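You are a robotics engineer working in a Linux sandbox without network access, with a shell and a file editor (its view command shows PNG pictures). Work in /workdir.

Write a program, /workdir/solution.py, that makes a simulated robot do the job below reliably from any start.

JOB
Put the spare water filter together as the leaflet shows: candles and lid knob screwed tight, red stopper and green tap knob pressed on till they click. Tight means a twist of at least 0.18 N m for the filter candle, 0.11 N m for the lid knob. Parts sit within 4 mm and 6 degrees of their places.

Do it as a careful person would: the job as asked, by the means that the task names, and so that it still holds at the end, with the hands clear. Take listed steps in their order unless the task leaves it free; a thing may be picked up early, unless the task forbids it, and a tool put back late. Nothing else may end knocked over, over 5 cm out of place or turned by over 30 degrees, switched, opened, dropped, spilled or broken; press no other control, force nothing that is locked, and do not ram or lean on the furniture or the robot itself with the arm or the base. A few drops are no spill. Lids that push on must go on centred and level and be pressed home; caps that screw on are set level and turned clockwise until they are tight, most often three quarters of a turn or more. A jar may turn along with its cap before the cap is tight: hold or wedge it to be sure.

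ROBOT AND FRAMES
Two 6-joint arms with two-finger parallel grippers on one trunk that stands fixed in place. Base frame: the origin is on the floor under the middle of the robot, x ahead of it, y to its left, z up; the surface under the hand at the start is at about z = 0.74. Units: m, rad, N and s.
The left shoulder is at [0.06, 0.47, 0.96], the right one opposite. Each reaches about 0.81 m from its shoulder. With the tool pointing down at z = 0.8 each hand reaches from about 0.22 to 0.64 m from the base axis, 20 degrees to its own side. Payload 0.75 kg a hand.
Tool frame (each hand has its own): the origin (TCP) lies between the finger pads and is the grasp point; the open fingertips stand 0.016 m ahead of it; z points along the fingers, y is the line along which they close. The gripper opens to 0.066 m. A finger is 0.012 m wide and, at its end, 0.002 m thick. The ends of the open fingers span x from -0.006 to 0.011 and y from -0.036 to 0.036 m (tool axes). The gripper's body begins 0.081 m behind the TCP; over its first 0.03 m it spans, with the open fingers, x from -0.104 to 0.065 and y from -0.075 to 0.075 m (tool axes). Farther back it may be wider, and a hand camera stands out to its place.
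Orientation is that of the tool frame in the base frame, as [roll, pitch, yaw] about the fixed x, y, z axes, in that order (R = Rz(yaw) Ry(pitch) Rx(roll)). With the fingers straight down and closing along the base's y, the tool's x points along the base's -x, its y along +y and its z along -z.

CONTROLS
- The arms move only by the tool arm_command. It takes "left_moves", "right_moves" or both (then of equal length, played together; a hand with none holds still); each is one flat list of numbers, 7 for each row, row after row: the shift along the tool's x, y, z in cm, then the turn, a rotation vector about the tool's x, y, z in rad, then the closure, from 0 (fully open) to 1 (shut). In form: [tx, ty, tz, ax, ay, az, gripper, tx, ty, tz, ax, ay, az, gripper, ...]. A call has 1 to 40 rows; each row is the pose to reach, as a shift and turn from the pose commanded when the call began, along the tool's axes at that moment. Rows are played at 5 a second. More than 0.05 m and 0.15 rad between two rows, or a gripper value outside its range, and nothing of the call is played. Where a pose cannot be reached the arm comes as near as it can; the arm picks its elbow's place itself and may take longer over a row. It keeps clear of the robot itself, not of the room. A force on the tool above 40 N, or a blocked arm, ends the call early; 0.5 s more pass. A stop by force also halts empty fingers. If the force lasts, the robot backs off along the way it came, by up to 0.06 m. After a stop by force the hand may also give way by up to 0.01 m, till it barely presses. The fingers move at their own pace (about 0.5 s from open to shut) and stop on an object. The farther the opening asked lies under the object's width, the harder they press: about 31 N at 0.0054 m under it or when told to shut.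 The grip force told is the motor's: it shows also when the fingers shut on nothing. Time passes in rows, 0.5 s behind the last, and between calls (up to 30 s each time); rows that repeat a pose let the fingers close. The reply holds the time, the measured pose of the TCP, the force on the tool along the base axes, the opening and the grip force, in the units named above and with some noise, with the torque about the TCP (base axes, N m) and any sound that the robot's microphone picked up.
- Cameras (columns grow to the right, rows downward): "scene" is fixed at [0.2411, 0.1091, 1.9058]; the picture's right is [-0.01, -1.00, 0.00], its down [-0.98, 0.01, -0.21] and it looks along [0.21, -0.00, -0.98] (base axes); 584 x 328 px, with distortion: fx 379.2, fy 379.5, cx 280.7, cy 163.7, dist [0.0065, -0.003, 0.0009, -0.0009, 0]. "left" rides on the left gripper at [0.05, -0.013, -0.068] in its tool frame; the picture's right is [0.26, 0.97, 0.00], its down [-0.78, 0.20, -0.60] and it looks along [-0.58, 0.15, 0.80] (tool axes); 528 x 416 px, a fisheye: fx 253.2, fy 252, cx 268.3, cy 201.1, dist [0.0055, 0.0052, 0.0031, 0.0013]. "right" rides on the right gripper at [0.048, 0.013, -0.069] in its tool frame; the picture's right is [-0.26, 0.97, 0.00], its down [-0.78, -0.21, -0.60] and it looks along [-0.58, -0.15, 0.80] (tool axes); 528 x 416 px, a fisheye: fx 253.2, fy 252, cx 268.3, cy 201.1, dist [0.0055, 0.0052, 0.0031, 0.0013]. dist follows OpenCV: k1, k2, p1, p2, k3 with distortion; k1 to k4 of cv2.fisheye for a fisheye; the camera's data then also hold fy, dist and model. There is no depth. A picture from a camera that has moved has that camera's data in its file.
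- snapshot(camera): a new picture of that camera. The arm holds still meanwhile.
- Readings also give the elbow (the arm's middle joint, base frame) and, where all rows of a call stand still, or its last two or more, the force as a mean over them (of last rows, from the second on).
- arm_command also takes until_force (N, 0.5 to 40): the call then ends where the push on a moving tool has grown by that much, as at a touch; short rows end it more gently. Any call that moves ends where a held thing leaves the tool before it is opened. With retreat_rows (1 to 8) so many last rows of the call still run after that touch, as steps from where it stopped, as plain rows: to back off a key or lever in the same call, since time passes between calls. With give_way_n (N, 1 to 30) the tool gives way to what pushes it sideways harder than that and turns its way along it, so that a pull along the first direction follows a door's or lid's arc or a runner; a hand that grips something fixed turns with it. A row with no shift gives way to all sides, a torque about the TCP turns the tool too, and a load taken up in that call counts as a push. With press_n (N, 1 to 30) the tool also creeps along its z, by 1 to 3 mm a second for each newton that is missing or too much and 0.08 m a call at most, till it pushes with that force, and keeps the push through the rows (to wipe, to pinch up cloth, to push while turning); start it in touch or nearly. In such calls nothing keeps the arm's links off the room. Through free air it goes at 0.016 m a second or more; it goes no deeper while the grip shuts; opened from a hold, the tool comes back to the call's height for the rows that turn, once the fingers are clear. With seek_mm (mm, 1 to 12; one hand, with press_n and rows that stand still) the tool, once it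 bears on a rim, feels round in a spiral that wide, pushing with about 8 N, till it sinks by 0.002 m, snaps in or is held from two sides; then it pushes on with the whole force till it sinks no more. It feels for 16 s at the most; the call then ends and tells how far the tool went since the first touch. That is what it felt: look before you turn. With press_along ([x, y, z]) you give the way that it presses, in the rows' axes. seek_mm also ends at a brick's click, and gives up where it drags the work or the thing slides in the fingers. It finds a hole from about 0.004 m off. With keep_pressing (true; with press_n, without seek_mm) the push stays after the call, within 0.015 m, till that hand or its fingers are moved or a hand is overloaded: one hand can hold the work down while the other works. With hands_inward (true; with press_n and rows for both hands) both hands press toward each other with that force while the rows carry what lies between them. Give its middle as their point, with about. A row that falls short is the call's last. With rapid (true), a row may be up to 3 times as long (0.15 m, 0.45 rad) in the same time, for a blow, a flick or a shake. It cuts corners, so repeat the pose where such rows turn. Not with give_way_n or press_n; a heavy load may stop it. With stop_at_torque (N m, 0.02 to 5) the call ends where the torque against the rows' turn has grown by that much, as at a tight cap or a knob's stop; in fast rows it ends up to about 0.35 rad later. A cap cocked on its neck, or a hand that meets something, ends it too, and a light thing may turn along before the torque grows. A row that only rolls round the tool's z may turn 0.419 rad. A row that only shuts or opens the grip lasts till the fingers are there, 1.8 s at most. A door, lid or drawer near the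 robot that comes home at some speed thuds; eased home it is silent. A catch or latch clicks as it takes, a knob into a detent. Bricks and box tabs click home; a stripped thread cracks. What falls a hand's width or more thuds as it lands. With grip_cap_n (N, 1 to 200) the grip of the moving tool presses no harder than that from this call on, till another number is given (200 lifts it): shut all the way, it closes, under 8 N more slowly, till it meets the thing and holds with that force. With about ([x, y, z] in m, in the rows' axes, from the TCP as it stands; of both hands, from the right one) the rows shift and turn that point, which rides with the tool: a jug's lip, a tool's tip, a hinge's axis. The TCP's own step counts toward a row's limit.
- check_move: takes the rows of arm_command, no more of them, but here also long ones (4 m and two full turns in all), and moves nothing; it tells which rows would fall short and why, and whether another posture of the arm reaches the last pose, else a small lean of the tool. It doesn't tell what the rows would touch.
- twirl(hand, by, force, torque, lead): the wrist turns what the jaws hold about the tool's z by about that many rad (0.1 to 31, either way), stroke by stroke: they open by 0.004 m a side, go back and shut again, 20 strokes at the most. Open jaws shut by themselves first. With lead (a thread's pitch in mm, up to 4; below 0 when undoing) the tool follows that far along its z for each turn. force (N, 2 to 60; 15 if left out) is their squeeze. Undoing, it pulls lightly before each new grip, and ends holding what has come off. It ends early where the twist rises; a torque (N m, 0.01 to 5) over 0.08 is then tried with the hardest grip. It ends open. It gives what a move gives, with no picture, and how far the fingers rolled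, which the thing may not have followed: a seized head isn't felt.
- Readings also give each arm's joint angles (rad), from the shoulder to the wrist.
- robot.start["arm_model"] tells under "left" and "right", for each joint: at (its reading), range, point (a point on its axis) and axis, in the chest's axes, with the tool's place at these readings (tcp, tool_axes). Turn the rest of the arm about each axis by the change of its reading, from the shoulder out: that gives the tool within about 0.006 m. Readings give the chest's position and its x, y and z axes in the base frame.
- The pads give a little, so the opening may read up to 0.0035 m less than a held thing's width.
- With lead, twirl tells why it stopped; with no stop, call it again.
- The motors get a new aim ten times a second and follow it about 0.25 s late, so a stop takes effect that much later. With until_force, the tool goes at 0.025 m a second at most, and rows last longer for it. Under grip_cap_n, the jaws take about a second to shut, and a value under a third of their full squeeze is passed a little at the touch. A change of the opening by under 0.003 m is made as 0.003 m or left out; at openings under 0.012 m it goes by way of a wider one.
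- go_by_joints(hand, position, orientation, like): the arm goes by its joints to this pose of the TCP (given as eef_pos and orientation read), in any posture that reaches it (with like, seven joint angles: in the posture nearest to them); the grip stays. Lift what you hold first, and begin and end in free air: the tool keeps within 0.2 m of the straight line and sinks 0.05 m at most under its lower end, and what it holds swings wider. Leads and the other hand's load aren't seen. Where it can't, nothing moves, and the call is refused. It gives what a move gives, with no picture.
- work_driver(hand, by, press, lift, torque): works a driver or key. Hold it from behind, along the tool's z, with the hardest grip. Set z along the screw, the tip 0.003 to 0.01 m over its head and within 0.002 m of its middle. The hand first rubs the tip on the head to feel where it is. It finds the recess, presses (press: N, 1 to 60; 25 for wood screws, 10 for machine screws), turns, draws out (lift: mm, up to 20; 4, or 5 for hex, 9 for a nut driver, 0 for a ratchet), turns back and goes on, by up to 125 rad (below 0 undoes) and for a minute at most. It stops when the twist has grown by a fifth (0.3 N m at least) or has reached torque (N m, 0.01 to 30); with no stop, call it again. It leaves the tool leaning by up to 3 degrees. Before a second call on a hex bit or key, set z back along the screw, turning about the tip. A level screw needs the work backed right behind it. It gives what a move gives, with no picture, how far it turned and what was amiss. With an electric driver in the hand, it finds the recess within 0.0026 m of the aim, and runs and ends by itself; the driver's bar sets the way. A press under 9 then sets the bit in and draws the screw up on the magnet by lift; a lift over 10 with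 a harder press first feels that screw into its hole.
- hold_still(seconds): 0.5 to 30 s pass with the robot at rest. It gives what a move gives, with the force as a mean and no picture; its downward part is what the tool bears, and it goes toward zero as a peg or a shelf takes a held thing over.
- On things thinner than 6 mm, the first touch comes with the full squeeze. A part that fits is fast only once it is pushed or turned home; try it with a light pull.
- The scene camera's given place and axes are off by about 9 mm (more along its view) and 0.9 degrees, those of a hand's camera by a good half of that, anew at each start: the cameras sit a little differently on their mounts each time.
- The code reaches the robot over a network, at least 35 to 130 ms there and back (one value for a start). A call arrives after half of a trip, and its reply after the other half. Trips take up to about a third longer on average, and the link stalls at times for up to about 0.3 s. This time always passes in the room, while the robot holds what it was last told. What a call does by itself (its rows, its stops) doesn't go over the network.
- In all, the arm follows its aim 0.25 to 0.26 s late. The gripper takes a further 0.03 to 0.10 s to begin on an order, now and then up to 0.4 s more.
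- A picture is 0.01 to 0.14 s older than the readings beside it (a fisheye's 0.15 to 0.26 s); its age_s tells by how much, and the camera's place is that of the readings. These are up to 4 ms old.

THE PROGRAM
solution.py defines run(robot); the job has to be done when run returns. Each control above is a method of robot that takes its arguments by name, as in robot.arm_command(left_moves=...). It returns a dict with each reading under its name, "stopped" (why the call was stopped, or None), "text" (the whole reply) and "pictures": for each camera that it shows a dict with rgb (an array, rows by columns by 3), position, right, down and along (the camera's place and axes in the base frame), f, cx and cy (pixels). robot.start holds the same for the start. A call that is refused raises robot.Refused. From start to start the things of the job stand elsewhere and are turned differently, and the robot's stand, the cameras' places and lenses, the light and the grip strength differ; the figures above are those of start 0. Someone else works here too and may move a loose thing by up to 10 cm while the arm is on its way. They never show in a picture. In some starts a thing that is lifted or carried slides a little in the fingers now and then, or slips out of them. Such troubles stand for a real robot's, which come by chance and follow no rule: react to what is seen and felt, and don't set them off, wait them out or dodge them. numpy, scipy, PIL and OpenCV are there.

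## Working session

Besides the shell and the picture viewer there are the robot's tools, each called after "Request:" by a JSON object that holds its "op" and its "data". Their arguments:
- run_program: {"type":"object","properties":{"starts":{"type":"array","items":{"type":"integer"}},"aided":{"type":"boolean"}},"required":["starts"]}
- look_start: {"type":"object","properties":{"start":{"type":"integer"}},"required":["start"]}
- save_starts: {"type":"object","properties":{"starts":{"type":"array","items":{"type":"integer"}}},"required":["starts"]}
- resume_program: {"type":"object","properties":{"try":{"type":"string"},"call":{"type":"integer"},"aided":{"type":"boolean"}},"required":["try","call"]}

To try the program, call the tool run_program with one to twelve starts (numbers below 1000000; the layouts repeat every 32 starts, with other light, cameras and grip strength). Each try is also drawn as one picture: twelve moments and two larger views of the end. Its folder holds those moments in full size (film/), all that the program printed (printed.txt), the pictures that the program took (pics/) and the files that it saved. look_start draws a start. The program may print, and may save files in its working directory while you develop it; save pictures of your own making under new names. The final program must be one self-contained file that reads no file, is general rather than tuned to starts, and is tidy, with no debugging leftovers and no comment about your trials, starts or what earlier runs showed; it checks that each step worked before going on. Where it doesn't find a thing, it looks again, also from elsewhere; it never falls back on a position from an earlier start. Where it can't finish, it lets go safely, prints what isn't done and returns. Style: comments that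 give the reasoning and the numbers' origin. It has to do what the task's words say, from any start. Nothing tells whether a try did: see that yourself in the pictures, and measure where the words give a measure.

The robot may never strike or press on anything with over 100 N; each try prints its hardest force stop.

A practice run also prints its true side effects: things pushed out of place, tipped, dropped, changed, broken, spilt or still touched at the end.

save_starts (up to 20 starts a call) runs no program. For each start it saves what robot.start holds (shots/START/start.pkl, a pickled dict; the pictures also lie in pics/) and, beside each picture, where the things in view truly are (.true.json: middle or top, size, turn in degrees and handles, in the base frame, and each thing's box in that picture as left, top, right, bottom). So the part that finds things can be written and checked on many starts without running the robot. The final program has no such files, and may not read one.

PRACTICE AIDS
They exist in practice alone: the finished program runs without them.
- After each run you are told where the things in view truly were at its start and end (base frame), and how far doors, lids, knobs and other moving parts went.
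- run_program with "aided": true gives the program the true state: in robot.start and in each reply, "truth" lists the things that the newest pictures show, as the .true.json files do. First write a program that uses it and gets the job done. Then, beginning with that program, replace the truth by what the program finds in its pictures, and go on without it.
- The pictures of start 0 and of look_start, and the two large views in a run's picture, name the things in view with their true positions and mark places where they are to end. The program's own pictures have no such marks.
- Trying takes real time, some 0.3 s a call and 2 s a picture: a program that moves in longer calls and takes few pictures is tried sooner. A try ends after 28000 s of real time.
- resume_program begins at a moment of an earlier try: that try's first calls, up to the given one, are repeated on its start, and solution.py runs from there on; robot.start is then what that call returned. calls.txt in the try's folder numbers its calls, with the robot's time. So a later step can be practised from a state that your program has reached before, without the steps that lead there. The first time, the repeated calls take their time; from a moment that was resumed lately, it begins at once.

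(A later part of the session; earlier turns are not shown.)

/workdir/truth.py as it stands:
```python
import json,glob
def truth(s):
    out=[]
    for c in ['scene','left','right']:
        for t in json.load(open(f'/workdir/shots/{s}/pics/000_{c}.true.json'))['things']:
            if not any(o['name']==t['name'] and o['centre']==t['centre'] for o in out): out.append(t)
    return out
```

```bash
cd /workdir && cat src/a_geometry.py src/b_arm.py src/c_parts.py
```

```text
"""Puts the spare water filter together, in the leaflet's order.

1. Both hand cameras survey the table. Models of the parts are fitted to the pictures together with each arm's joint
   offsets and camera mount, which brings the readings' error of several millimetres and degrees down to about one.
2. The crock is drawn to a place over which a hand can point straight down.
3. Each part is looked at, taken, looked at in the hand and over its seat, and felt into place. A part that lies, or is
   out of one arm's reach, is set down on the way: on the table, or upright in the candle holder.
4. Each step is checked: a click by its sound, a screw by its turns and its twist, the rest by looking. After a mishap
   the hands are freed, what has gone astray is looked for, and the step is begun anew.

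Units are m, rad and N unless a name or comment says otherwise.
"""
import re
from itertools import product

import cv2
import numpy as np
from scipy.optimize import linear_sum_assignment
from scipy.spatial import ConvexHull
from scipy.spatial.transform import Rotation

MM = 0.001
DEG = np.pi / 180
UP = np.array([0.0, 0.0, 1.0])


class Mishap(Exception):
    """Something went otherwise than planned; the step is begun anew."""


class Trouble(Exception):
    """A step that cannot be done; the message says why."""


# ----------------------------------------------------------------------------
# Rigid motions. Poses are 4x4 matrices; leading axes hold batches of them.
# ----------------------------------------------------------------------------

def shift(x=0.0, y=0.0, z=0.0):
    place = np.stack(np.broadcast_arrays(x, y, z), -1)
    T = np.tile(np.eye(4), place.shape[:-1] + (1, 1))
    T[..., :3, 3] = place
    return T


def spin(axis, angle):
    """A turn about the axis 'x', 'y' or 'z'."""
    angle = np.asarray(angle, float)
    i, j = {"x": (1, 2), "y": (2, 0), "z": (0, 1)}[axis]
    T = np.tile(np.eye(4), angle.shape + (1, 1))
    T[..., i, i] = T[..., j, j] = np.cos(angle)
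    T[..., j, i] = np.sin(angle)
    T[..., i, j] = -np.sin(angle)
    return T


def pose(place, axes):
    T = np.eye(4)
    T[:3, :3], T[:3, 3] = axes, place
    return T


def inv(T):
    U = np.array(T, float)
    U[..., :3, :3] = np.swapaxes(T[..., :3, :3], -1, -2)
    U[..., :3, 3] = -np.einsum("...ji,...j->...i", T[..., :3, :3], T[..., :3, 3])
    return U


def apply(T, points):
    points = np.asarray(points, float)
    if points.ndim == 1:
        return T[..., :3, :3] @ points + T[..., :3, 3]
    return points @ np.swapaxes(T[..., :3, :3], -1, -2) + T[..., None, :3, 3]


def twist(x):
    """The pose for six numbers: a shift, then a rotation vector."""
    return pose(x[:3], cv2.Rodrigues(np.array(x[3:6], float))[0])


def untwist(T):
    return np.r_[T[:3, 3], Rotation.from_matrix(T[:3, :3]).as_rotvec()]


def norm(v):
    return np.linalg.norm(v, axis=-1)


def unit(v):
    return v / (norm(v)[..., None] + 1e-12)


def angle_between(a, b):
    return np.arctan2(norm(np.cross(a, b)), np.sum(a * b, -1))


def millimetres(*rows):
    return np.array(rows, float) * MM


# ----------------------------------------------------------------------------
# The arms
# ----------------------------------------------------------------------------

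# Link lengths, and the angle by which the upper arm's dog-leg sets the elbow off, as in robot.start["arm_model"].
UPPER_ARM, FOREARM, HAND, DOG_LEG = 0.3059, 0.3, 0.1997, 0.1974
SHOULDER = {"left": np.array([0.06, 0.47, 0.96]), "right": np.array([0.06, -0.47, 0.96])}
# Waist, shoulder, elbow, forearm roll, wrist pitch, wrist roll. These ranges lie inside the robot's own: they keep the
# elbow and the wrist from straightening (singular), and the hand from folding onto the forearm.
JOINT_LOW = np.array([-1.2, -1.5, 0.40, -2.2, 0.25, -2.9])
JOINT_HIGH = np.array([2.0, 1.21, 2.75, 2.2, 1.95, 2.9])
FULL_OPENING = 0.066
# The hand cameras' places in the tool frame as the robot gives them (shift, rotation vector).
GIVEN_MOUNT = {"left": twist([0.0479, -0.0127, -0.07, -0.5434, -0.4185, 1.2642]),
               "right": twist([0.0479, 0.0127, -0.07, -0.4477, -0.5825, 1.7592])}
# Half the play that friction leaves each joint when its aim is ramped to and fro (rad), without the shoulder's load.
DEAD_BAND = np.array([2.5, -1.5, 4.0, 2.3, 3.5, 2.0]) * 1e-3
# The joints' springs (N m a rad), from the force readings as single aims are moved with the hand blocked.
STIFFNESS = np.array([70, 300, 230, 25, 72, 7])


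class Link:
    """The robot and its newest readings."""

    def __init__(self, robot):
        self.robot = robot
        self.reply = robot.start
        self.sounds = []

    def call(self, control, **arguments):
        try:
            reply = getattr(self.robot, control)(**arguments)
        except self.robot.Refused as refusal:
            raise Mishap(f"{control} was refused: {refusal}") from refusal
        if "left_eef_pos" in reply:
            self.reply = reply
        self.sounds += re.findall(r"heard: (.*)", reply["text"])
        return reply


class Arm:
    """One arm, addressed in true poses.

    The joints read off by constant angles and the shoulder stands a little off its place, so the true pose of the
    tool is base * (ideal arm at reading + offsets). Both, and the camera's mount, are found by adjust().

    Rows are relative to a commanded pose that is never told. `aim` stands for it: the posture in which the joints would
    come to rest without friction or touch. It is put right after every free move, which also takes up the arm's sag.
    """

    def __init__(self, link, side):
        self.link, self.side = link, side
        self.sign = 1 if side == "right" else -1
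        self.shoulder = SHOULDER[side]
        self.offsets, self.base, self.mount = np.zeros(6), np.eye(4), GIVEN_MOUNT[side]
        self.cast = None
        self.aim = self.q
        self.closure = 0.0
        self.held, self.grip_width = None, 0.0

    # Kinematics

    def chain(self, q):
        """The frames after each joint of the ideal arm; the last is the tool's."""
        q = np.asarray(q, float)
        waist = shift(*self.shoulder) @ spin("z", self.sign * q[..., 0])
        upper = waist @ spin("y", q[..., 1] + DOG_LEG)
        elbow = upper @ shift(z=UPPER_ARM) @ spin("y", q[..., 2] - DOG_LEG)
        roll = elbow @ shift(z=FOREARM) @ spin("z", self.sign * q[..., 3])
        wrist = roll @ spin("y", q[..., 4])
        return waist, upper, elbow, roll, wrist, wrist @ spin("z", self.sign * q[..., 5]) @ shift(z=HAND)

    def ideal_ik(self, T):
        """Joint angles of the ideal arm with the elbow up; NaN beyond its reach."""
        wrist = T[..., :3, 3] - HAND * T[..., :3, 2] - self.shoulder
        d = norm(wrist)
        waist = np.arctan2(wrist[..., 1], wrist[..., 0])
        line = np.arctan2(norm(wrist[..., :2]), wrist[..., 2])
        with np.errstate(invalid="ignore"):
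            upper = line - np.arccos((UPPER_ARM**2 + d * d - FOREARM**2) / (2 * UPPER_ARM * d))
            fore = line + np.arccos((FOREARM**2 + d * d - UPPER_ARM**2) / (2 * FOREARM * d))
        M = spin("y", -fore) @ spin("z", -waist) @ T
        return np.stack([self.sign * waist, upper - DOG_LEG, fore - upper + DOG_LEG,
                         self.sign * np.arctan2(M[..., 1, 2], M[..., 0, 2]),
                         np.arctan2(norm(M[..., :2, 2]), M[..., 2, 2]),
                         self.sign * np.arctan2(M[..., 2, 1], -M[..., 2, 0])], -1)

    def fk(self, q):
        return self.base @ self.chain(q + self.offsets)[-1]

    def ik(self, T):
        return self.ideal_ik(inv(self.base) @ T) - self.offsets

    def strain(self, q):
        """How awkward a posture is: 0 well inside the joints' ranges, infinite outside them."""
        room = np.minimum(q - JOINT_LOW, JOINT_HIGH - q)
        cost = (np.clip(1 - room / [0.2, 0.2, 0.3, 0.9, 0.4, 0.4], 0, 1) ** 2).sum(-1)
        return np.where((room >= 0).all(-1), cost, np.inf)

    # Readings

    def reading(self, name):
        return self.link.reply[f"{self.side}_{name}"]

    @property
    def q(self):
        """The joint readings, taken from the pose reading, which is the less noisy of the two."""
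        axes = Rotation.from_euler("xyz", self.reading("orientation")).as_matrix()
        q = self.ideal_ik(pose(self.reading("eef_pos"), axes))
        coarse = np.delete(np.array(self.reading("joint angles"), float), 2)
        return q if abs(q - coarse).max() < 0.03 else coarse

    @property
    def tool(self):
        return self.fk(self.q)

    @property
    def width(self):
        return self.reading("grip_width")

    @property
    def emptied(self):
        """Whether the fingers have closed in since they took hold."""
        return self.width < max(self.grip_width - 2.5 * MM, self.grip_width / 2)

    @property
    def load(self):
        """The upward force on the tool."""
        return self.reading("wrist_force")[2]

    @property
    def twist(self):
        """The torque with which the tool turns something clockwise about its z."""
        return -self.chain(self.q)[-1][:3, 2] @ self.reading("torque")

    # Motion

    def rows(self, aims, closures):
        """Rows for arm_command that lead through these joint aims."""
        steps = inv(self.chain(self.aim)[-1]) @ self.chain(aims)[-1]
        turns = Rotation.from_matrix(steps[:, :3, :3]).as_rotvec()
        return np.c_[steps[:, :3, 3] * 100, turns, np.broadcast_to(closures, len(aims))].ravel().tolist()

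    def play(self, aims, closures=None, free=True, **options):
        """One arm_command; `free` says that the hand bears on nothing. Returns why it was stopped, or None."""
        closures = np.atleast_1d(self.closure if closures is None else closures)
        before = self.q
        reply = self.link.call("arm_command", **{f"{self.side}_moves": self.rows(aims, closures)}, **options)
        self.closure = float(closures[-1])
        if reply["stopped"]:
            self.aim = self.q  # the robot has put the commanded pose about where the tool is
        else:
            self.aim = self.reckon_aim(before, aims) if free else aims[-1]
        return reply["stopped"]

    def nudge(self, aim, rows=3):
        """A small step in or near touch. The row is repeated, so that the force is read as a mean."""
        return self.play(np.array([aim] * rows), free=False)

    def relax(self):
        """Take the load off the joints' springs, so that nothing jumps when the fingers open."""
        self.follow([self.q], 0.02, free=False)

    def band(self):
        """How far friction lets each joint rest to either side of its aim; the shoulder's band grows with its load."""
        reach = norm((self.chain(self.q)[3][:3, 3] - self.shoulder)[:2])
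        return DEAD_BAND + [0, 0.028 * reach, 0, 0, 0, 0]

    def reckon_aim(self, rest, aims):
        """The aim after a free move from the posture `rest`: a joint that has just been driven along trails it by the
        whole of its band, any other lies within its band."""
        band, heading = self.band(), np.zeros(6)
        for aim in aims:
            pulled = np.clip(rest, aim - band, aim + band)
            heading = np.where(pulled != rest, np.sign(pulled - rest), heading)
            rest = pulled
        driven = (heading != 0) & (abs(aims[-1] - rest) > 0.9 * band)
        return self.q + np.where(driven, heading * band, np.clip(aims[-1] - self.q, -band, band))

    def follow(self, path, speed=0.04, **options):
        """Play a line through joint aims, easing in and out; speed is in m a row."""
        path = np.vstack([self.aim, path])
        fine = np.vstack([np.linspace(a, b, 24, endpoint=False) for a, b in zip(path, path[1:])] + [path[-1]])
        T = self.chain(fine)[-1]
        cosine = (np.einsum("nij,nij->n", T[1:, :3, :3], T[:-1, :3, :3]) - 1) / 2
        effort = np.maximum(norm(np.diff(T[:, :3, 3], axis=0)) / speed,
                            np.arccos(np.clip(cosine, -1, 1)) / min(0.12, 5 * speed))
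        length = np.r_[0, np.cumsum(effort + 1e-9)]
        pace = np.ones(int(np.ceil(length[-1])))
        if len(pace) > 2:
            pace = np.r_[0.3, 0.7, pace[2:], 0.7, 0.3]
        marks = np.cumsum(pace) / pace.sum() * length[-1]
        aims = np.stack([np.interp(marks, length, column) for column in fine.T], 1)
        # 20 rows of 0.12 rad keep a call's rotation vectors clear of their wrap at pi.
        for start in range(0, len(aims), 20):
            stopped = self.play(aims[start:start + 20], **options)
            if stopped:
                return stopped
        return None

    def glide(self, T, speed=0.02, **options):
        """Move the tool along a straight line to T, each joint aimed ahead by its friction."""
        start = self.tool
        step = untwist(inv(start) @ T)
        count = int(norm(step[:3]) / 0.015 + norm(step[3:]) / 0.1) + 1
        line = self.ik(np.array([start @ twist(step * (k + 1) / count) for k in range(count)]))
        if not np.isfinite(line).all():
            raise Mishap(f"a straight move leaves the {self.side} arm's reach")
        line[:, 5] = np.unwrap(np.r_[self.q[5], line[:, 5]])[1:]
        return self.follow(self.lead(line), speed, **options)

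    def lead(self, line):
        """Aims that make the joints follow this line; one that has next to no way to go is left alone."""
        heading = np.sign(np.diff(np.vstack([self.q, line]), axis=0))
        matters = abs(line - self.q) > 2e-3
        return np.where(matters, line + heading * self.band(), self.aim)

    def settle(self, T, tolerance=1.2 * MM):
        """Glide to T until the readings agree; a turn counts by what it does 0.1 m from the TCP."""
        for _ in range(4):
            miss = untwist(inv(T) @ self.tool)
            if max(norm(miss[:3]), 0.1 * norm(miss[3:])) < tolerance or self.glide(T):
                return

    def slopes(self, point):
        """How a point that rides with the tool moves with each joint."""
        q = self.q
        return (apply(self.fk(q + 1e-4 * np.eye(6)), point) - apply(self.fk(q), point)).T / 1e-4

    def wrist_aim(self, point, move):
        """Aims that shift a riding point sideways by `move` with the wrist alone, whose steps are the finest."""
        slope = self.slopes(point)[:2, 3:]
        step = np.linalg.solve(slope.T @ slope + np.diag([1e-3, 1e-3, 0.1]), slope.T @ move[:2])
        step = np.r_[0, 0, 0, np.clip(step, -0.02, 0.02)]
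        return np.where(abs(step) > 1e-3, self.q + step + np.sign(step) * self.band(), self.aim)

    def trim(self, point, goal, tolerance=0.4 * MM):
        """Bring a riding point over goal."""
        for _ in range(5):
            miss = goal - apply(self.tool, point)
            if norm(miss[:2]) < tolerance or self.play(self.wrist_aim(point, miss)[None]):
                return

    def sink(self, point, goal, step):
        """Lower a riding point by a small step. Only the shoulder goes down and the wrist keeps the point over goal,
        so that the other joints' jerks stay out of it and a blocked step does not push sideways."""
< truncated lines 348-355 >
...ght down with that force."""
        return -force * self.slopes(np.zeros(3))[2] / STIFFNESS

    def grip(self, opening):
        closure = float(np.clip(1 - opening / FULL_OPENING, 0, 1))
        if closure != self.closure:
            self.play(np.array([self.aim] * 2), closure, free=False)


# ----------------------------------------------------------------------------
# Shapes. Lengths are given in mm, measured from the parts' outlines in hand-camera pictures.
# ----------------------------------------------------------------------------

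TABLE = 0.74


def circle(count):
    angles = np.linspace(0, 2 * np.pi, int(count), endpoint=False)
    return np.c_[np.cos(angles), np.sin(angles), 0 * angles]


class Solid:
    """A solid of revolution about the z axis of `at`. Its (radius, height) profile has the material on its left."""

    CELL, BORDER = 0.5 * MM, 50 * MM

    def __init__(self, profile, colour=None, at=np.eye(4)):
        self.profile, self.colour, self.at, self.back = millimetres(*profile), colour, at, inv(at)
        self.edges = np.diff(self.profile, axis=0)
        self.normals = unit(self.edges[:, ::-1] * [1, -1])
        self.field = None

    def distance(self, points):
        """Signed distance from the surface, looked up in a table; it levels off at BORDER."""
        if self.field is None:
            corners = (self.profile + self.BORDER) / self.CELL
            whole = np.vstack([corners, (corners * [-1, 1] + [2 * self.BORDER / self.CELL, 0])])
            inside = np.zeros(np.ceil(corners.max(0) + self.BORDER / self.CELL).astype(int)[::-1], np.uint8)
            cv2.fillPoly(inside, list(np.round(whole).astype(np.int32).reshape(2, -1, 2)), 1)
            self.field = self.CELL * (cv2.distanceTransform(1 - inside, cv2.DIST_L2, 5)
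                                      - cv2.distanceTransform(inside, cv2.DIST_L2, 5))
        p = apply(self.back, points)
        cells = [np.clip((v + self.BORDER) / self.CELL + 0.5, 0, n - 1).astype(int)
                 for v, n in zip((p[:, 2], np.hypot(p[:, 0], p[:, 1])), self.field.shape)]
        return self.field[cells[0], cells[1]]

    def hides(self, points, eye):
        """Which points this solid hides from the eye: the rays are cut with each cone and disc of its surface."""
        p = apply(self.back, points)
        ray = apply(self.back, eye) - p
        length = norm(ray)[:, None]
        (px, py, pz), (dx, dy, dz) = p.T[:, :, None], (ray / length).T[:, :, None]
        (r0, z0), (dr, rise) = self.profile[:-1].T, self.edges.T
        with np.errstate(all="ignore"):
            t = (z0 - pz) / dz
            along = (np.hypot(px + t * dx, py + t * dy) - r0) / dr
            hit = (rise == 0) & (t > MM) & (t < length) & (along > 0) & (along < 1)
            slope = dr / rise
            r = r0 + slope * (pz - z0)
            a, b = dx * dx + dy * dy - (slope * dz) ** 2, px * dx + py * dy - r * slope * dz
            root = np.sqrt(b * b - a * (px * px + py * py - r * r))
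            for t in ((-b - root) / a, (-b + root) / a):
                along = (pz + t * dz - z0) / rise
                hit |= (t > MM) & (t < length) & (along > 0) & (along < 1)
        return hit.any(1)

    def skin(self, gap=4 * MM):
        rings = [start + edge * f for start, edge in zip(self.profile, self.edges)
                 for f in np.arange(0, 1, min(1, 3 * gap / norm(edge)))]
        return apply(self.at, np.vstack([circle(1 + 2 * np.pi * r / gap) * r + UP * z for r, z in rings]))

    def outline(self, eye, gap):
        """Points where the surface turns away from the eye, and the directions that lead out of the silhouette."""
        eye = apply(self.back, eye)
        points, outward = [], []
        for i, (r, z) in enumerate(self.profile[:-1]):
            before, after = self.normals[i - 1], self.normals[i]
            if r > 0 and before[0] * after[1] - before[1] * after[0] > 0:
                e = circle(np.clip(2 * np.pi * r / gap, 16, 120))
                p = e * r + UP * z
                n0, n1 = e * before[0] + UP * before[1], e * after[0] + UP * after[1]
                turns = (n0 * (eye - p)).sum(1) * (n1 * (eye - p)).sum(1) < 0
                points.append(p[turns])
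                outward.append(across(e[:, [1, 0, 2]] * [-1, 1, 0], eye - p, n0 + n1)[turns])
            cosine = (r - after[1] * (eye[2] - z) / max(after[0], 1e-9)) / (norm(eye[:2]) + 1e-9)
            if after[0] > 0.1 and abs(cosine) < 1:
                count = max(1, int(norm(self.edges[i]) / gap))
                line = self.profile[i] + (np.arange(count)[:, None] + 0.5) / count * self.edges[i]
                for angle in np.arctan2(eye[1], eye[0]) + np.arccos(cosine) * np.array([1, -1]):
                    e = np.array([np.cos(angle), np.sin(angle), 0])
                    points.append(line[:, :1] * e + line[:, 1:] * UP)
                    outward.append(np.tile(e * after[0] + UP * after[1], (count, 1)))
        points, outward = apply(self.at, np.vstack(points)), np.vstack(outward) @ self.at[:3, :3].T
        return points, outward


class Ring:
    """A circle on a surface where a colour ends. `facing` is the surface's normal and `outward` leads out of the
    colour, both as (radial, axial)."""

    def __init__(self, radius, height, facing, outward, colour, at=np.eye(4)):
        self.radius, self.height, self.colour, self.at = radius * MM, height * MM, colour, at
        self.facing, self.outward = facing, outward

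    def outline(self, eye, gap):
        e = circle(np.clip(2 * np.pi * self.radius / gap, 16, 120))
        p = e * self.radius + UP * self.height
        sight = unit(apply(inv(self.at), eye) - p)
        seen = ((e * self.facing[0] + UP * self.facing[1]) * sight).sum(1) > 0.25
        outward = across(e[:, [1, 0, 2]] * [-1, 1, 0], sight, e * self.outward[0] + UP * self.outward[1])
        return apply(self.at, p[seen]), outward[seen] @ self.at[:3, :3].T


def across(tangent, sight, side):
    """The direction across an edge as the eye sees it, toward the given side."""
    n = unit(np.cross(tangent, sight))
    return n * np.sign((n * side).sum(1))[:, None]


class Block:
    """A box between two corners."""

    def __init__(self, low, high, colour=None, at=np.eye(4)):
        (self.low, self.high), self.colour, self.at, self.back = millimetres(low, high), colour, at, inv(at)

    def distance(self, points):
        p = apply(self.back, points)
        out = np.maximum(self.low - p, p - self.high)
        return norm(np.maximum(out, 0)) + np.minimum(out.max(1), 0)

    def hides(self, points, eye):
        p = apply(self.back, points)
        with np.errstate(all="ignore"):
            t = (np.array([self.low, self.high])[:, None] - p) / (apply(self.back, eye) - p)
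        return np.maximum(t.min(0).max(1), 0.01) < np.minimum(t.max(0).min(1), 1)

    def skin(self, gap=8 * MM):
        axes = [np.linspace(a, b, int((b - a) / gap) + 2) for a, b in zip(self.low, self.high)]
        p = np.stack(np.meshgrid(*axes), -1).reshape(-1, 3)
        return apply(self.at, p[((p == self.low) | (p == self.high)).sum(1) >= 2])

    def outline(self, eye, gap):
        """The border of the -y face: that of a thin sheet seen from its front."""
        (x0, y, z0), (x1, _, z1) = self.low, self.high
        corners = apply(self.at, [(x0, y, z0), (x1, y, z0), (x1, y, z1), (x0, y, z1)])
        sides = np.repeat(np.roll(corners, -1, 0) - corners, 20, 0)
        points = np.repeat(corners, 20, 0) + sides * np.tile(np.linspace(0.05, 0.95, 20), 4)[:, None]
        return points, across(sides, eye - points, points - corners.mean(0))


def cylinder(radius, low, high, colour=None, at=np.eye(4)):
    return Solid([(0, low), (radius, low), (radius, high), (0, high)], colour, at)


class Kind:
    """A sort of thing.

    solids: the room that it takes up
    marks: what it is seen by, if not by its solids; `aloft` replaces them when it is in the hand or on its side
    keys: marks that show how a round thing is turned
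    rest, tipped: how it stands or lies on the table, and how after falling over
    stud, bore: the length of the stud, or the radius of the hole, at its foot
    floor: the height at which it would catch a small thing that is dropped on it
    """

    def __init__(self, name, solids, marks=None, aloft=None, keys=(), rest=np.eye(4), tipped=None,
                 stud=0, bore=0, floor=0):
        self.name, self.solids, self.marks, self.aloft, self.keys = name, solids, marks or solids, aloft, list(keys)
        self.rests = [rest] if tipped is None else [rest, tipped]
        self.stud, self.bore, self.floor = millimetres(stud, bore, floor)
        self.skin = np.vstack([solid.skin() for solid in solids])
        low, high = self.skin.min(0), self.skin.max(0)
        self.middle, self.radius, self.height = (low + high) / 2, high[0], high[2]
        self.reach = norm(self.skin - self.middle).max()
        self.big = self.reach > 0.07


class Thing:
    """A thing of the job. T is its pose in the base frame, or in the tool frame while an arm holds it. It moves with
    its carrier, the thing on which it sits. There it may be fitted (as the leaflet wants it), and fast (screwed or
    snapped on) too. If it is astray, it has to be looked for."""

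    def __init__(self, kind, T):
        self.kind, self.marks = kind, kind.marks
        self.carrier, self.offset = None, T
        self.arm = self.hold = self.bound_for = None
        self.fitted = self.fast = self.pivots = self.astray = False
        self.rested = []  # where it has been set down
        self.turned = 0.0  # how far it has been screwed
        self.in_sight = 0  # how many points of its outline showed at the last look

    @property
    def T(self):
        return self.offset if self.carrier is None else self.carrier.T @ self.offset

    @T.setter
    def T(self, T):
        self.offset = T if self.carrier is None else inv(self.carrier.T) @ T

    def put(self, T, carrier=None, arm=None):
        self.carrier, self.arm = carrier, arm
        self.T = T

    @property
    def name(self):
        return self.kind.name

    @property
    def middle(self):
        return apply(self.T, self.kind.middle)

    @property
    def lies(self):
        return self.T[2, 2] < 0.9

    @property
    def shown(self):
        return self.kind.aloft if self.kind.aloft and (self.arm or self.lies) else self.marks

    @property
    def root(self):
        return self if self.carrier is None else self.carrier.root

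    def distance(self, points):
        p = apply(inv(self.T), points)
        return np.min([solid.distance(p) for solid in self.kind.solids], 0)


def lying(height, droop=0.0):
    """On its side, the axis along x; `height` is that of the thing's origin, `droop` the tilt of its top."""
    return shift(z=height * MM) @ spin("y", np.pi / 2 + droop)


# Each thing's origin is on its axis at its lowest point as built in; z is up. The crock's tap points along -y, and
# the leaflet has the chamber's candle sockets on the tap's side and the stopper's hole opposite.
PEG = shift(0, -0.1205, 0.056)
STOPPER_HOLE = shift(0, 0.036)
SOCKETS = [shift(x, -0.012) for x in (-0.030, 0.030)]
HOLDER_HOLES = [shift(x, 0, 0.016) for x in (-0.062, 0.0023, 0.0623)]
SIDEWAYS, UPWARD = (1, 0), (0, 1)

TAP = [cylinder(8, 78, 112, "white", shift(z=0.040) @ spin("x", np.pi / 2)),
       Solid([(0, -40), (5, -40), (10, -24), (10, -2), (4, -2), (4, 7), (0, 7)], "white", PEG)]
CROCK_SHELL = Solid([(0, 0), (74, 0), (78, 5), (78, 120), (72, 120), (72, 22), (5, 22), (5, 35), (0, 35)])
CROCK = Kind("crock", [CROCK_SHELL] + TAP, [Solid([(0, 2), (74.4, 2), (77.8, 5.3), (78, 119.5), (0, 119.5)], "cream")],
             keys=TAP, floor=22)
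CHAMBER = Kind("upper chamber",
               [Solid([(0, 0), (62, 0), (62, 10), (75, 11), (76, 95), (72, 95), (72, 14), (59, 13), (59, 4), (0, 4)])],
               [Solid([(0, 0), (62, 0), (62, 10), (75, 11.7), (76, 95), (0, 95)], "sky")],
               keys=[Ring(9.5, 6.5, UPWARD, SIDEWAYS, "brass", socket) for socket in SOCKETS],
               tipped=lying(75.5), floor=4)
LID_BODY = Solid([(0, 0), (68, 0), (68, 8), (77, 8), (77, 10.3), (11.2, 18), (11.2, 34), (0, 34)], "sky")
LID = Kind("lid", [LID_BODY, cylinder(3, 34, 44)], [LID_BODY], floor=14)
COLLAR = Kind("collar",
              [Solid([(66.2, 0), (71, 0), (71, 8), (80.8, 8), (80.5, 19.7), (66.2, 19.7), (66.2, 0)], "blue")])
CARTRIDGE = Kind("cartridge", [Solid([(0, 0), (21.8, 0), (21.8, 74), (20, 76), (0, 76)], "white")],
                 tipped=lying(21.8), bore=5.5)
SEAL = Kind("seal", [Solid([(9.7, 0), (18.2, 0), (18.2, 10), (9.7, 10), (9.7, 0)], "black")])
TAP_KNOB = Kind("tap knob", [Solid([(0, 0), (11.8, 0), (11.3, 19), (0, 19)], "green")], tipped=lying(11.7), bore=4)
# The lid knob's side mirrors the table and merges with its own shadow there, so it is found by its top.
LID_KNOB_BODY = Solid([(0, 0), (15.7, 0), (15.7, 19.5), (10, 21.3), (0, 22)], "gloss")
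LID_KNOB = Kind("lid knob", [LID_KNOB_BODY], [Ring(15.7, 19.5, UPWARD, SIDEWAYS, "grey")], aloft=[LID_KNOB_BODY],
                tipped=lying(15.7))
STOPPER = Kind("stopper", [Solid([(0, 0), (4.5, 0), (4.5, 6), (11, 6), (11, 10), (7, 10), (7, 41), (0, 41)], "red")],
               rest=lying(12.2, 7.4 * DEG), stud=6)
CANDLE_FOOT = [(0, 0), (4, 0), (4, 8), (18, 8), (18, 18)]
CANDLE_STONE = [(17.3, 18), (17.3, 72), (16.4, 76), (14.3, 79.2), (11, 81.4), (7, 82), (0, 82)]
CANDLE = Kind("candle", [Solid(CANDLE_FOOT + CANDLE_STONE)],
              [Solid([(0, 18)] + CANDLE_STONE, "stone"), Solid(CANDLE_FOOT + [(0, 18)], "blue")],
              rest=lying(18.5, 1.5 * DEG), stud=8.5)
HOLDER = Kind("holder", [Block((-90, -28, 0), (90, 28, 16))],
              [Ring(5.5, 0, UPWARD, SIDEWAYS, "hole", hole) for hole in HOLDER_HOLES], floor=16)
LEAFLET_SHEET = Block((-210, 0, 0), (210, 4, 297), "white", shift(y=-0.0965) @ spin("x", -27 * DEG))
LEAFLET = Kind("leaflet", [LEAFLET_SHEET, Block((-210, -20, 0), (210, 96, 140))], [LEAFLET_SHEET])

# A finger's cross-sections in the tool frame: z, then x from and to, then y from and to beyond half the opening.
FINGER = millimetres((15.1, -0.8, 9.4, -0.1, 0), (5.2, -4.7, 12, 1.1, 3.5), (-14.9, -10.7, 15.5, 2.4, 13.4),
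                     (-38.6, -19.1, 20.6, 4.7, 22.5), (-46.8, -21.9, 28.1, 5.4, 23.7), (-53.4, -24.3, 28.7, 6.1, 24.3),
                     (-63, -20, 22, 7, 26), (-81, -20, 20, 7, 27))


def finger_corners(opening, steps):
    """The four long edges of both fingers, as an array of finger, section, corner, xyz."""
    marks = np.arange(0, len(FINGER) - 1 + 1e-9, 1 / steps)
    z, x0, x1, y0, y1 = (np.interp(marks, np.arange(len(FINGER)), column) for column in FINGER.T)
    return np.array([np.stack([np.c_[x, side * (y + opening / 2), z]
                               for x, y in ((x0, y0), (x1, y0), (x1, y1), (x0, y1))], 1) for side in (1, -1)])
```

```bash
cd /workdir && export OMP_NUM_THREADS=1 OPENBLAS_NUM_THREADS=1; (python3 exp/s3.py 032_start133 032_start128 032_start130 > v/s3a.txt 2>&1 &  python3 exp/p1.py 0 5 12 19 26 > v/o1.txt 2>&1; wait); cat v/s3a.txt; cut -c1-260 v/o1.txt
```

```text
032_start133 21s median 1.0 [] []  -0.2
    dirs [('cand', -6), ('cand', -5), ('stop', -156)]
032_start128 21s median 0.9 [] [('candle', np.float64(2.7))]  0.9
    dirs [('cand', -4), ('cand', -6), ('stop', -1)]
032_start130 25s median 1.1 [] []  0.2
    dirs [('cand', -5), ('cand', -5), ('stop', -25)]
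0 31s site(0.38,-0.06|0.62,0.52) stopp*R7>7(0.53,-0.30) candlR2>2(0.53,-0.40) sealR20>20(0.34,-0.26) lid kL0>0(0.38,0.04) lid kR10>10(0.58,-0.16) dragl20:0.30 tap kR20>20 cartrL10>10 collaL0>0 upperR10>10 stoppR7>7(0.60,-0.30) R47>50H R5>5 sealR0>0 sealR0>0 ca
5 26s site(0.36,-0.09|0.63,0.48) tap kR0>0(0.54,-0.20) lid kL0>0(0.34,0.02) lid kR0>0(0.52,-0.26) dragr5:0.18 tap kR0>0 cartrL20>20 collaL0>0 upperR0>0 stoppR7>7(0.46,-0.33) R47>50H R5>5 sealR0>0 sealR0>0 candlR2>2(0.50,-0.37) R46>45H R0>0 candlR32>60H R0>0 li
12 31s site(0.30,-0.06|0.59,0.47) candlR2>2(0.53,-0.55) tap kL0>0(0.38,0.24) lid kL5>5(0.34,0.04) lid kR5>5(0.60,-0.30) dragr0:0.21 tap kL10>10(0.46,0.00) R10>10 cartrL0>0 collaL0>0 upperR0>0 stoppR7>7(0.57,-0.48) R47>50H R5>5 sealR0>0 sealR0>0 candlR46>45H R0
19 26s site(0.30,-0.06|0.59,0.47) tap kL5>5(0.26,0.14) lid kL5>5(0.26,0.06) lid kR5>5(0.42,-0.24) dragr0:0.17 tap kL10>10 cartrL0>0 collaL0>0 upperR0>0 stoppR47>50H R5>5 sealR5>5 sealR0>0 candlR46>45H R0>0 candlR32>60H R0>0 lidL20>20 lid kR0>0
26 48s site(0.35,-0.08|0.62,0.48) lid kL0>0(0.38,0.00) lid kR0>0(0.46,-0.32) dragr0:0.20 tap kR0>0 cartrL10>10 collaL0>0 upperR0>0 stoppR7>7(0.53,-0.44) R47>50H R5>5 sealR0>0 sealR20>20(0.60,-0.36) R0>0 candlR42>50H R0>0 candlR46>45H R0>0 lidL30>30 lid kR0>0
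```

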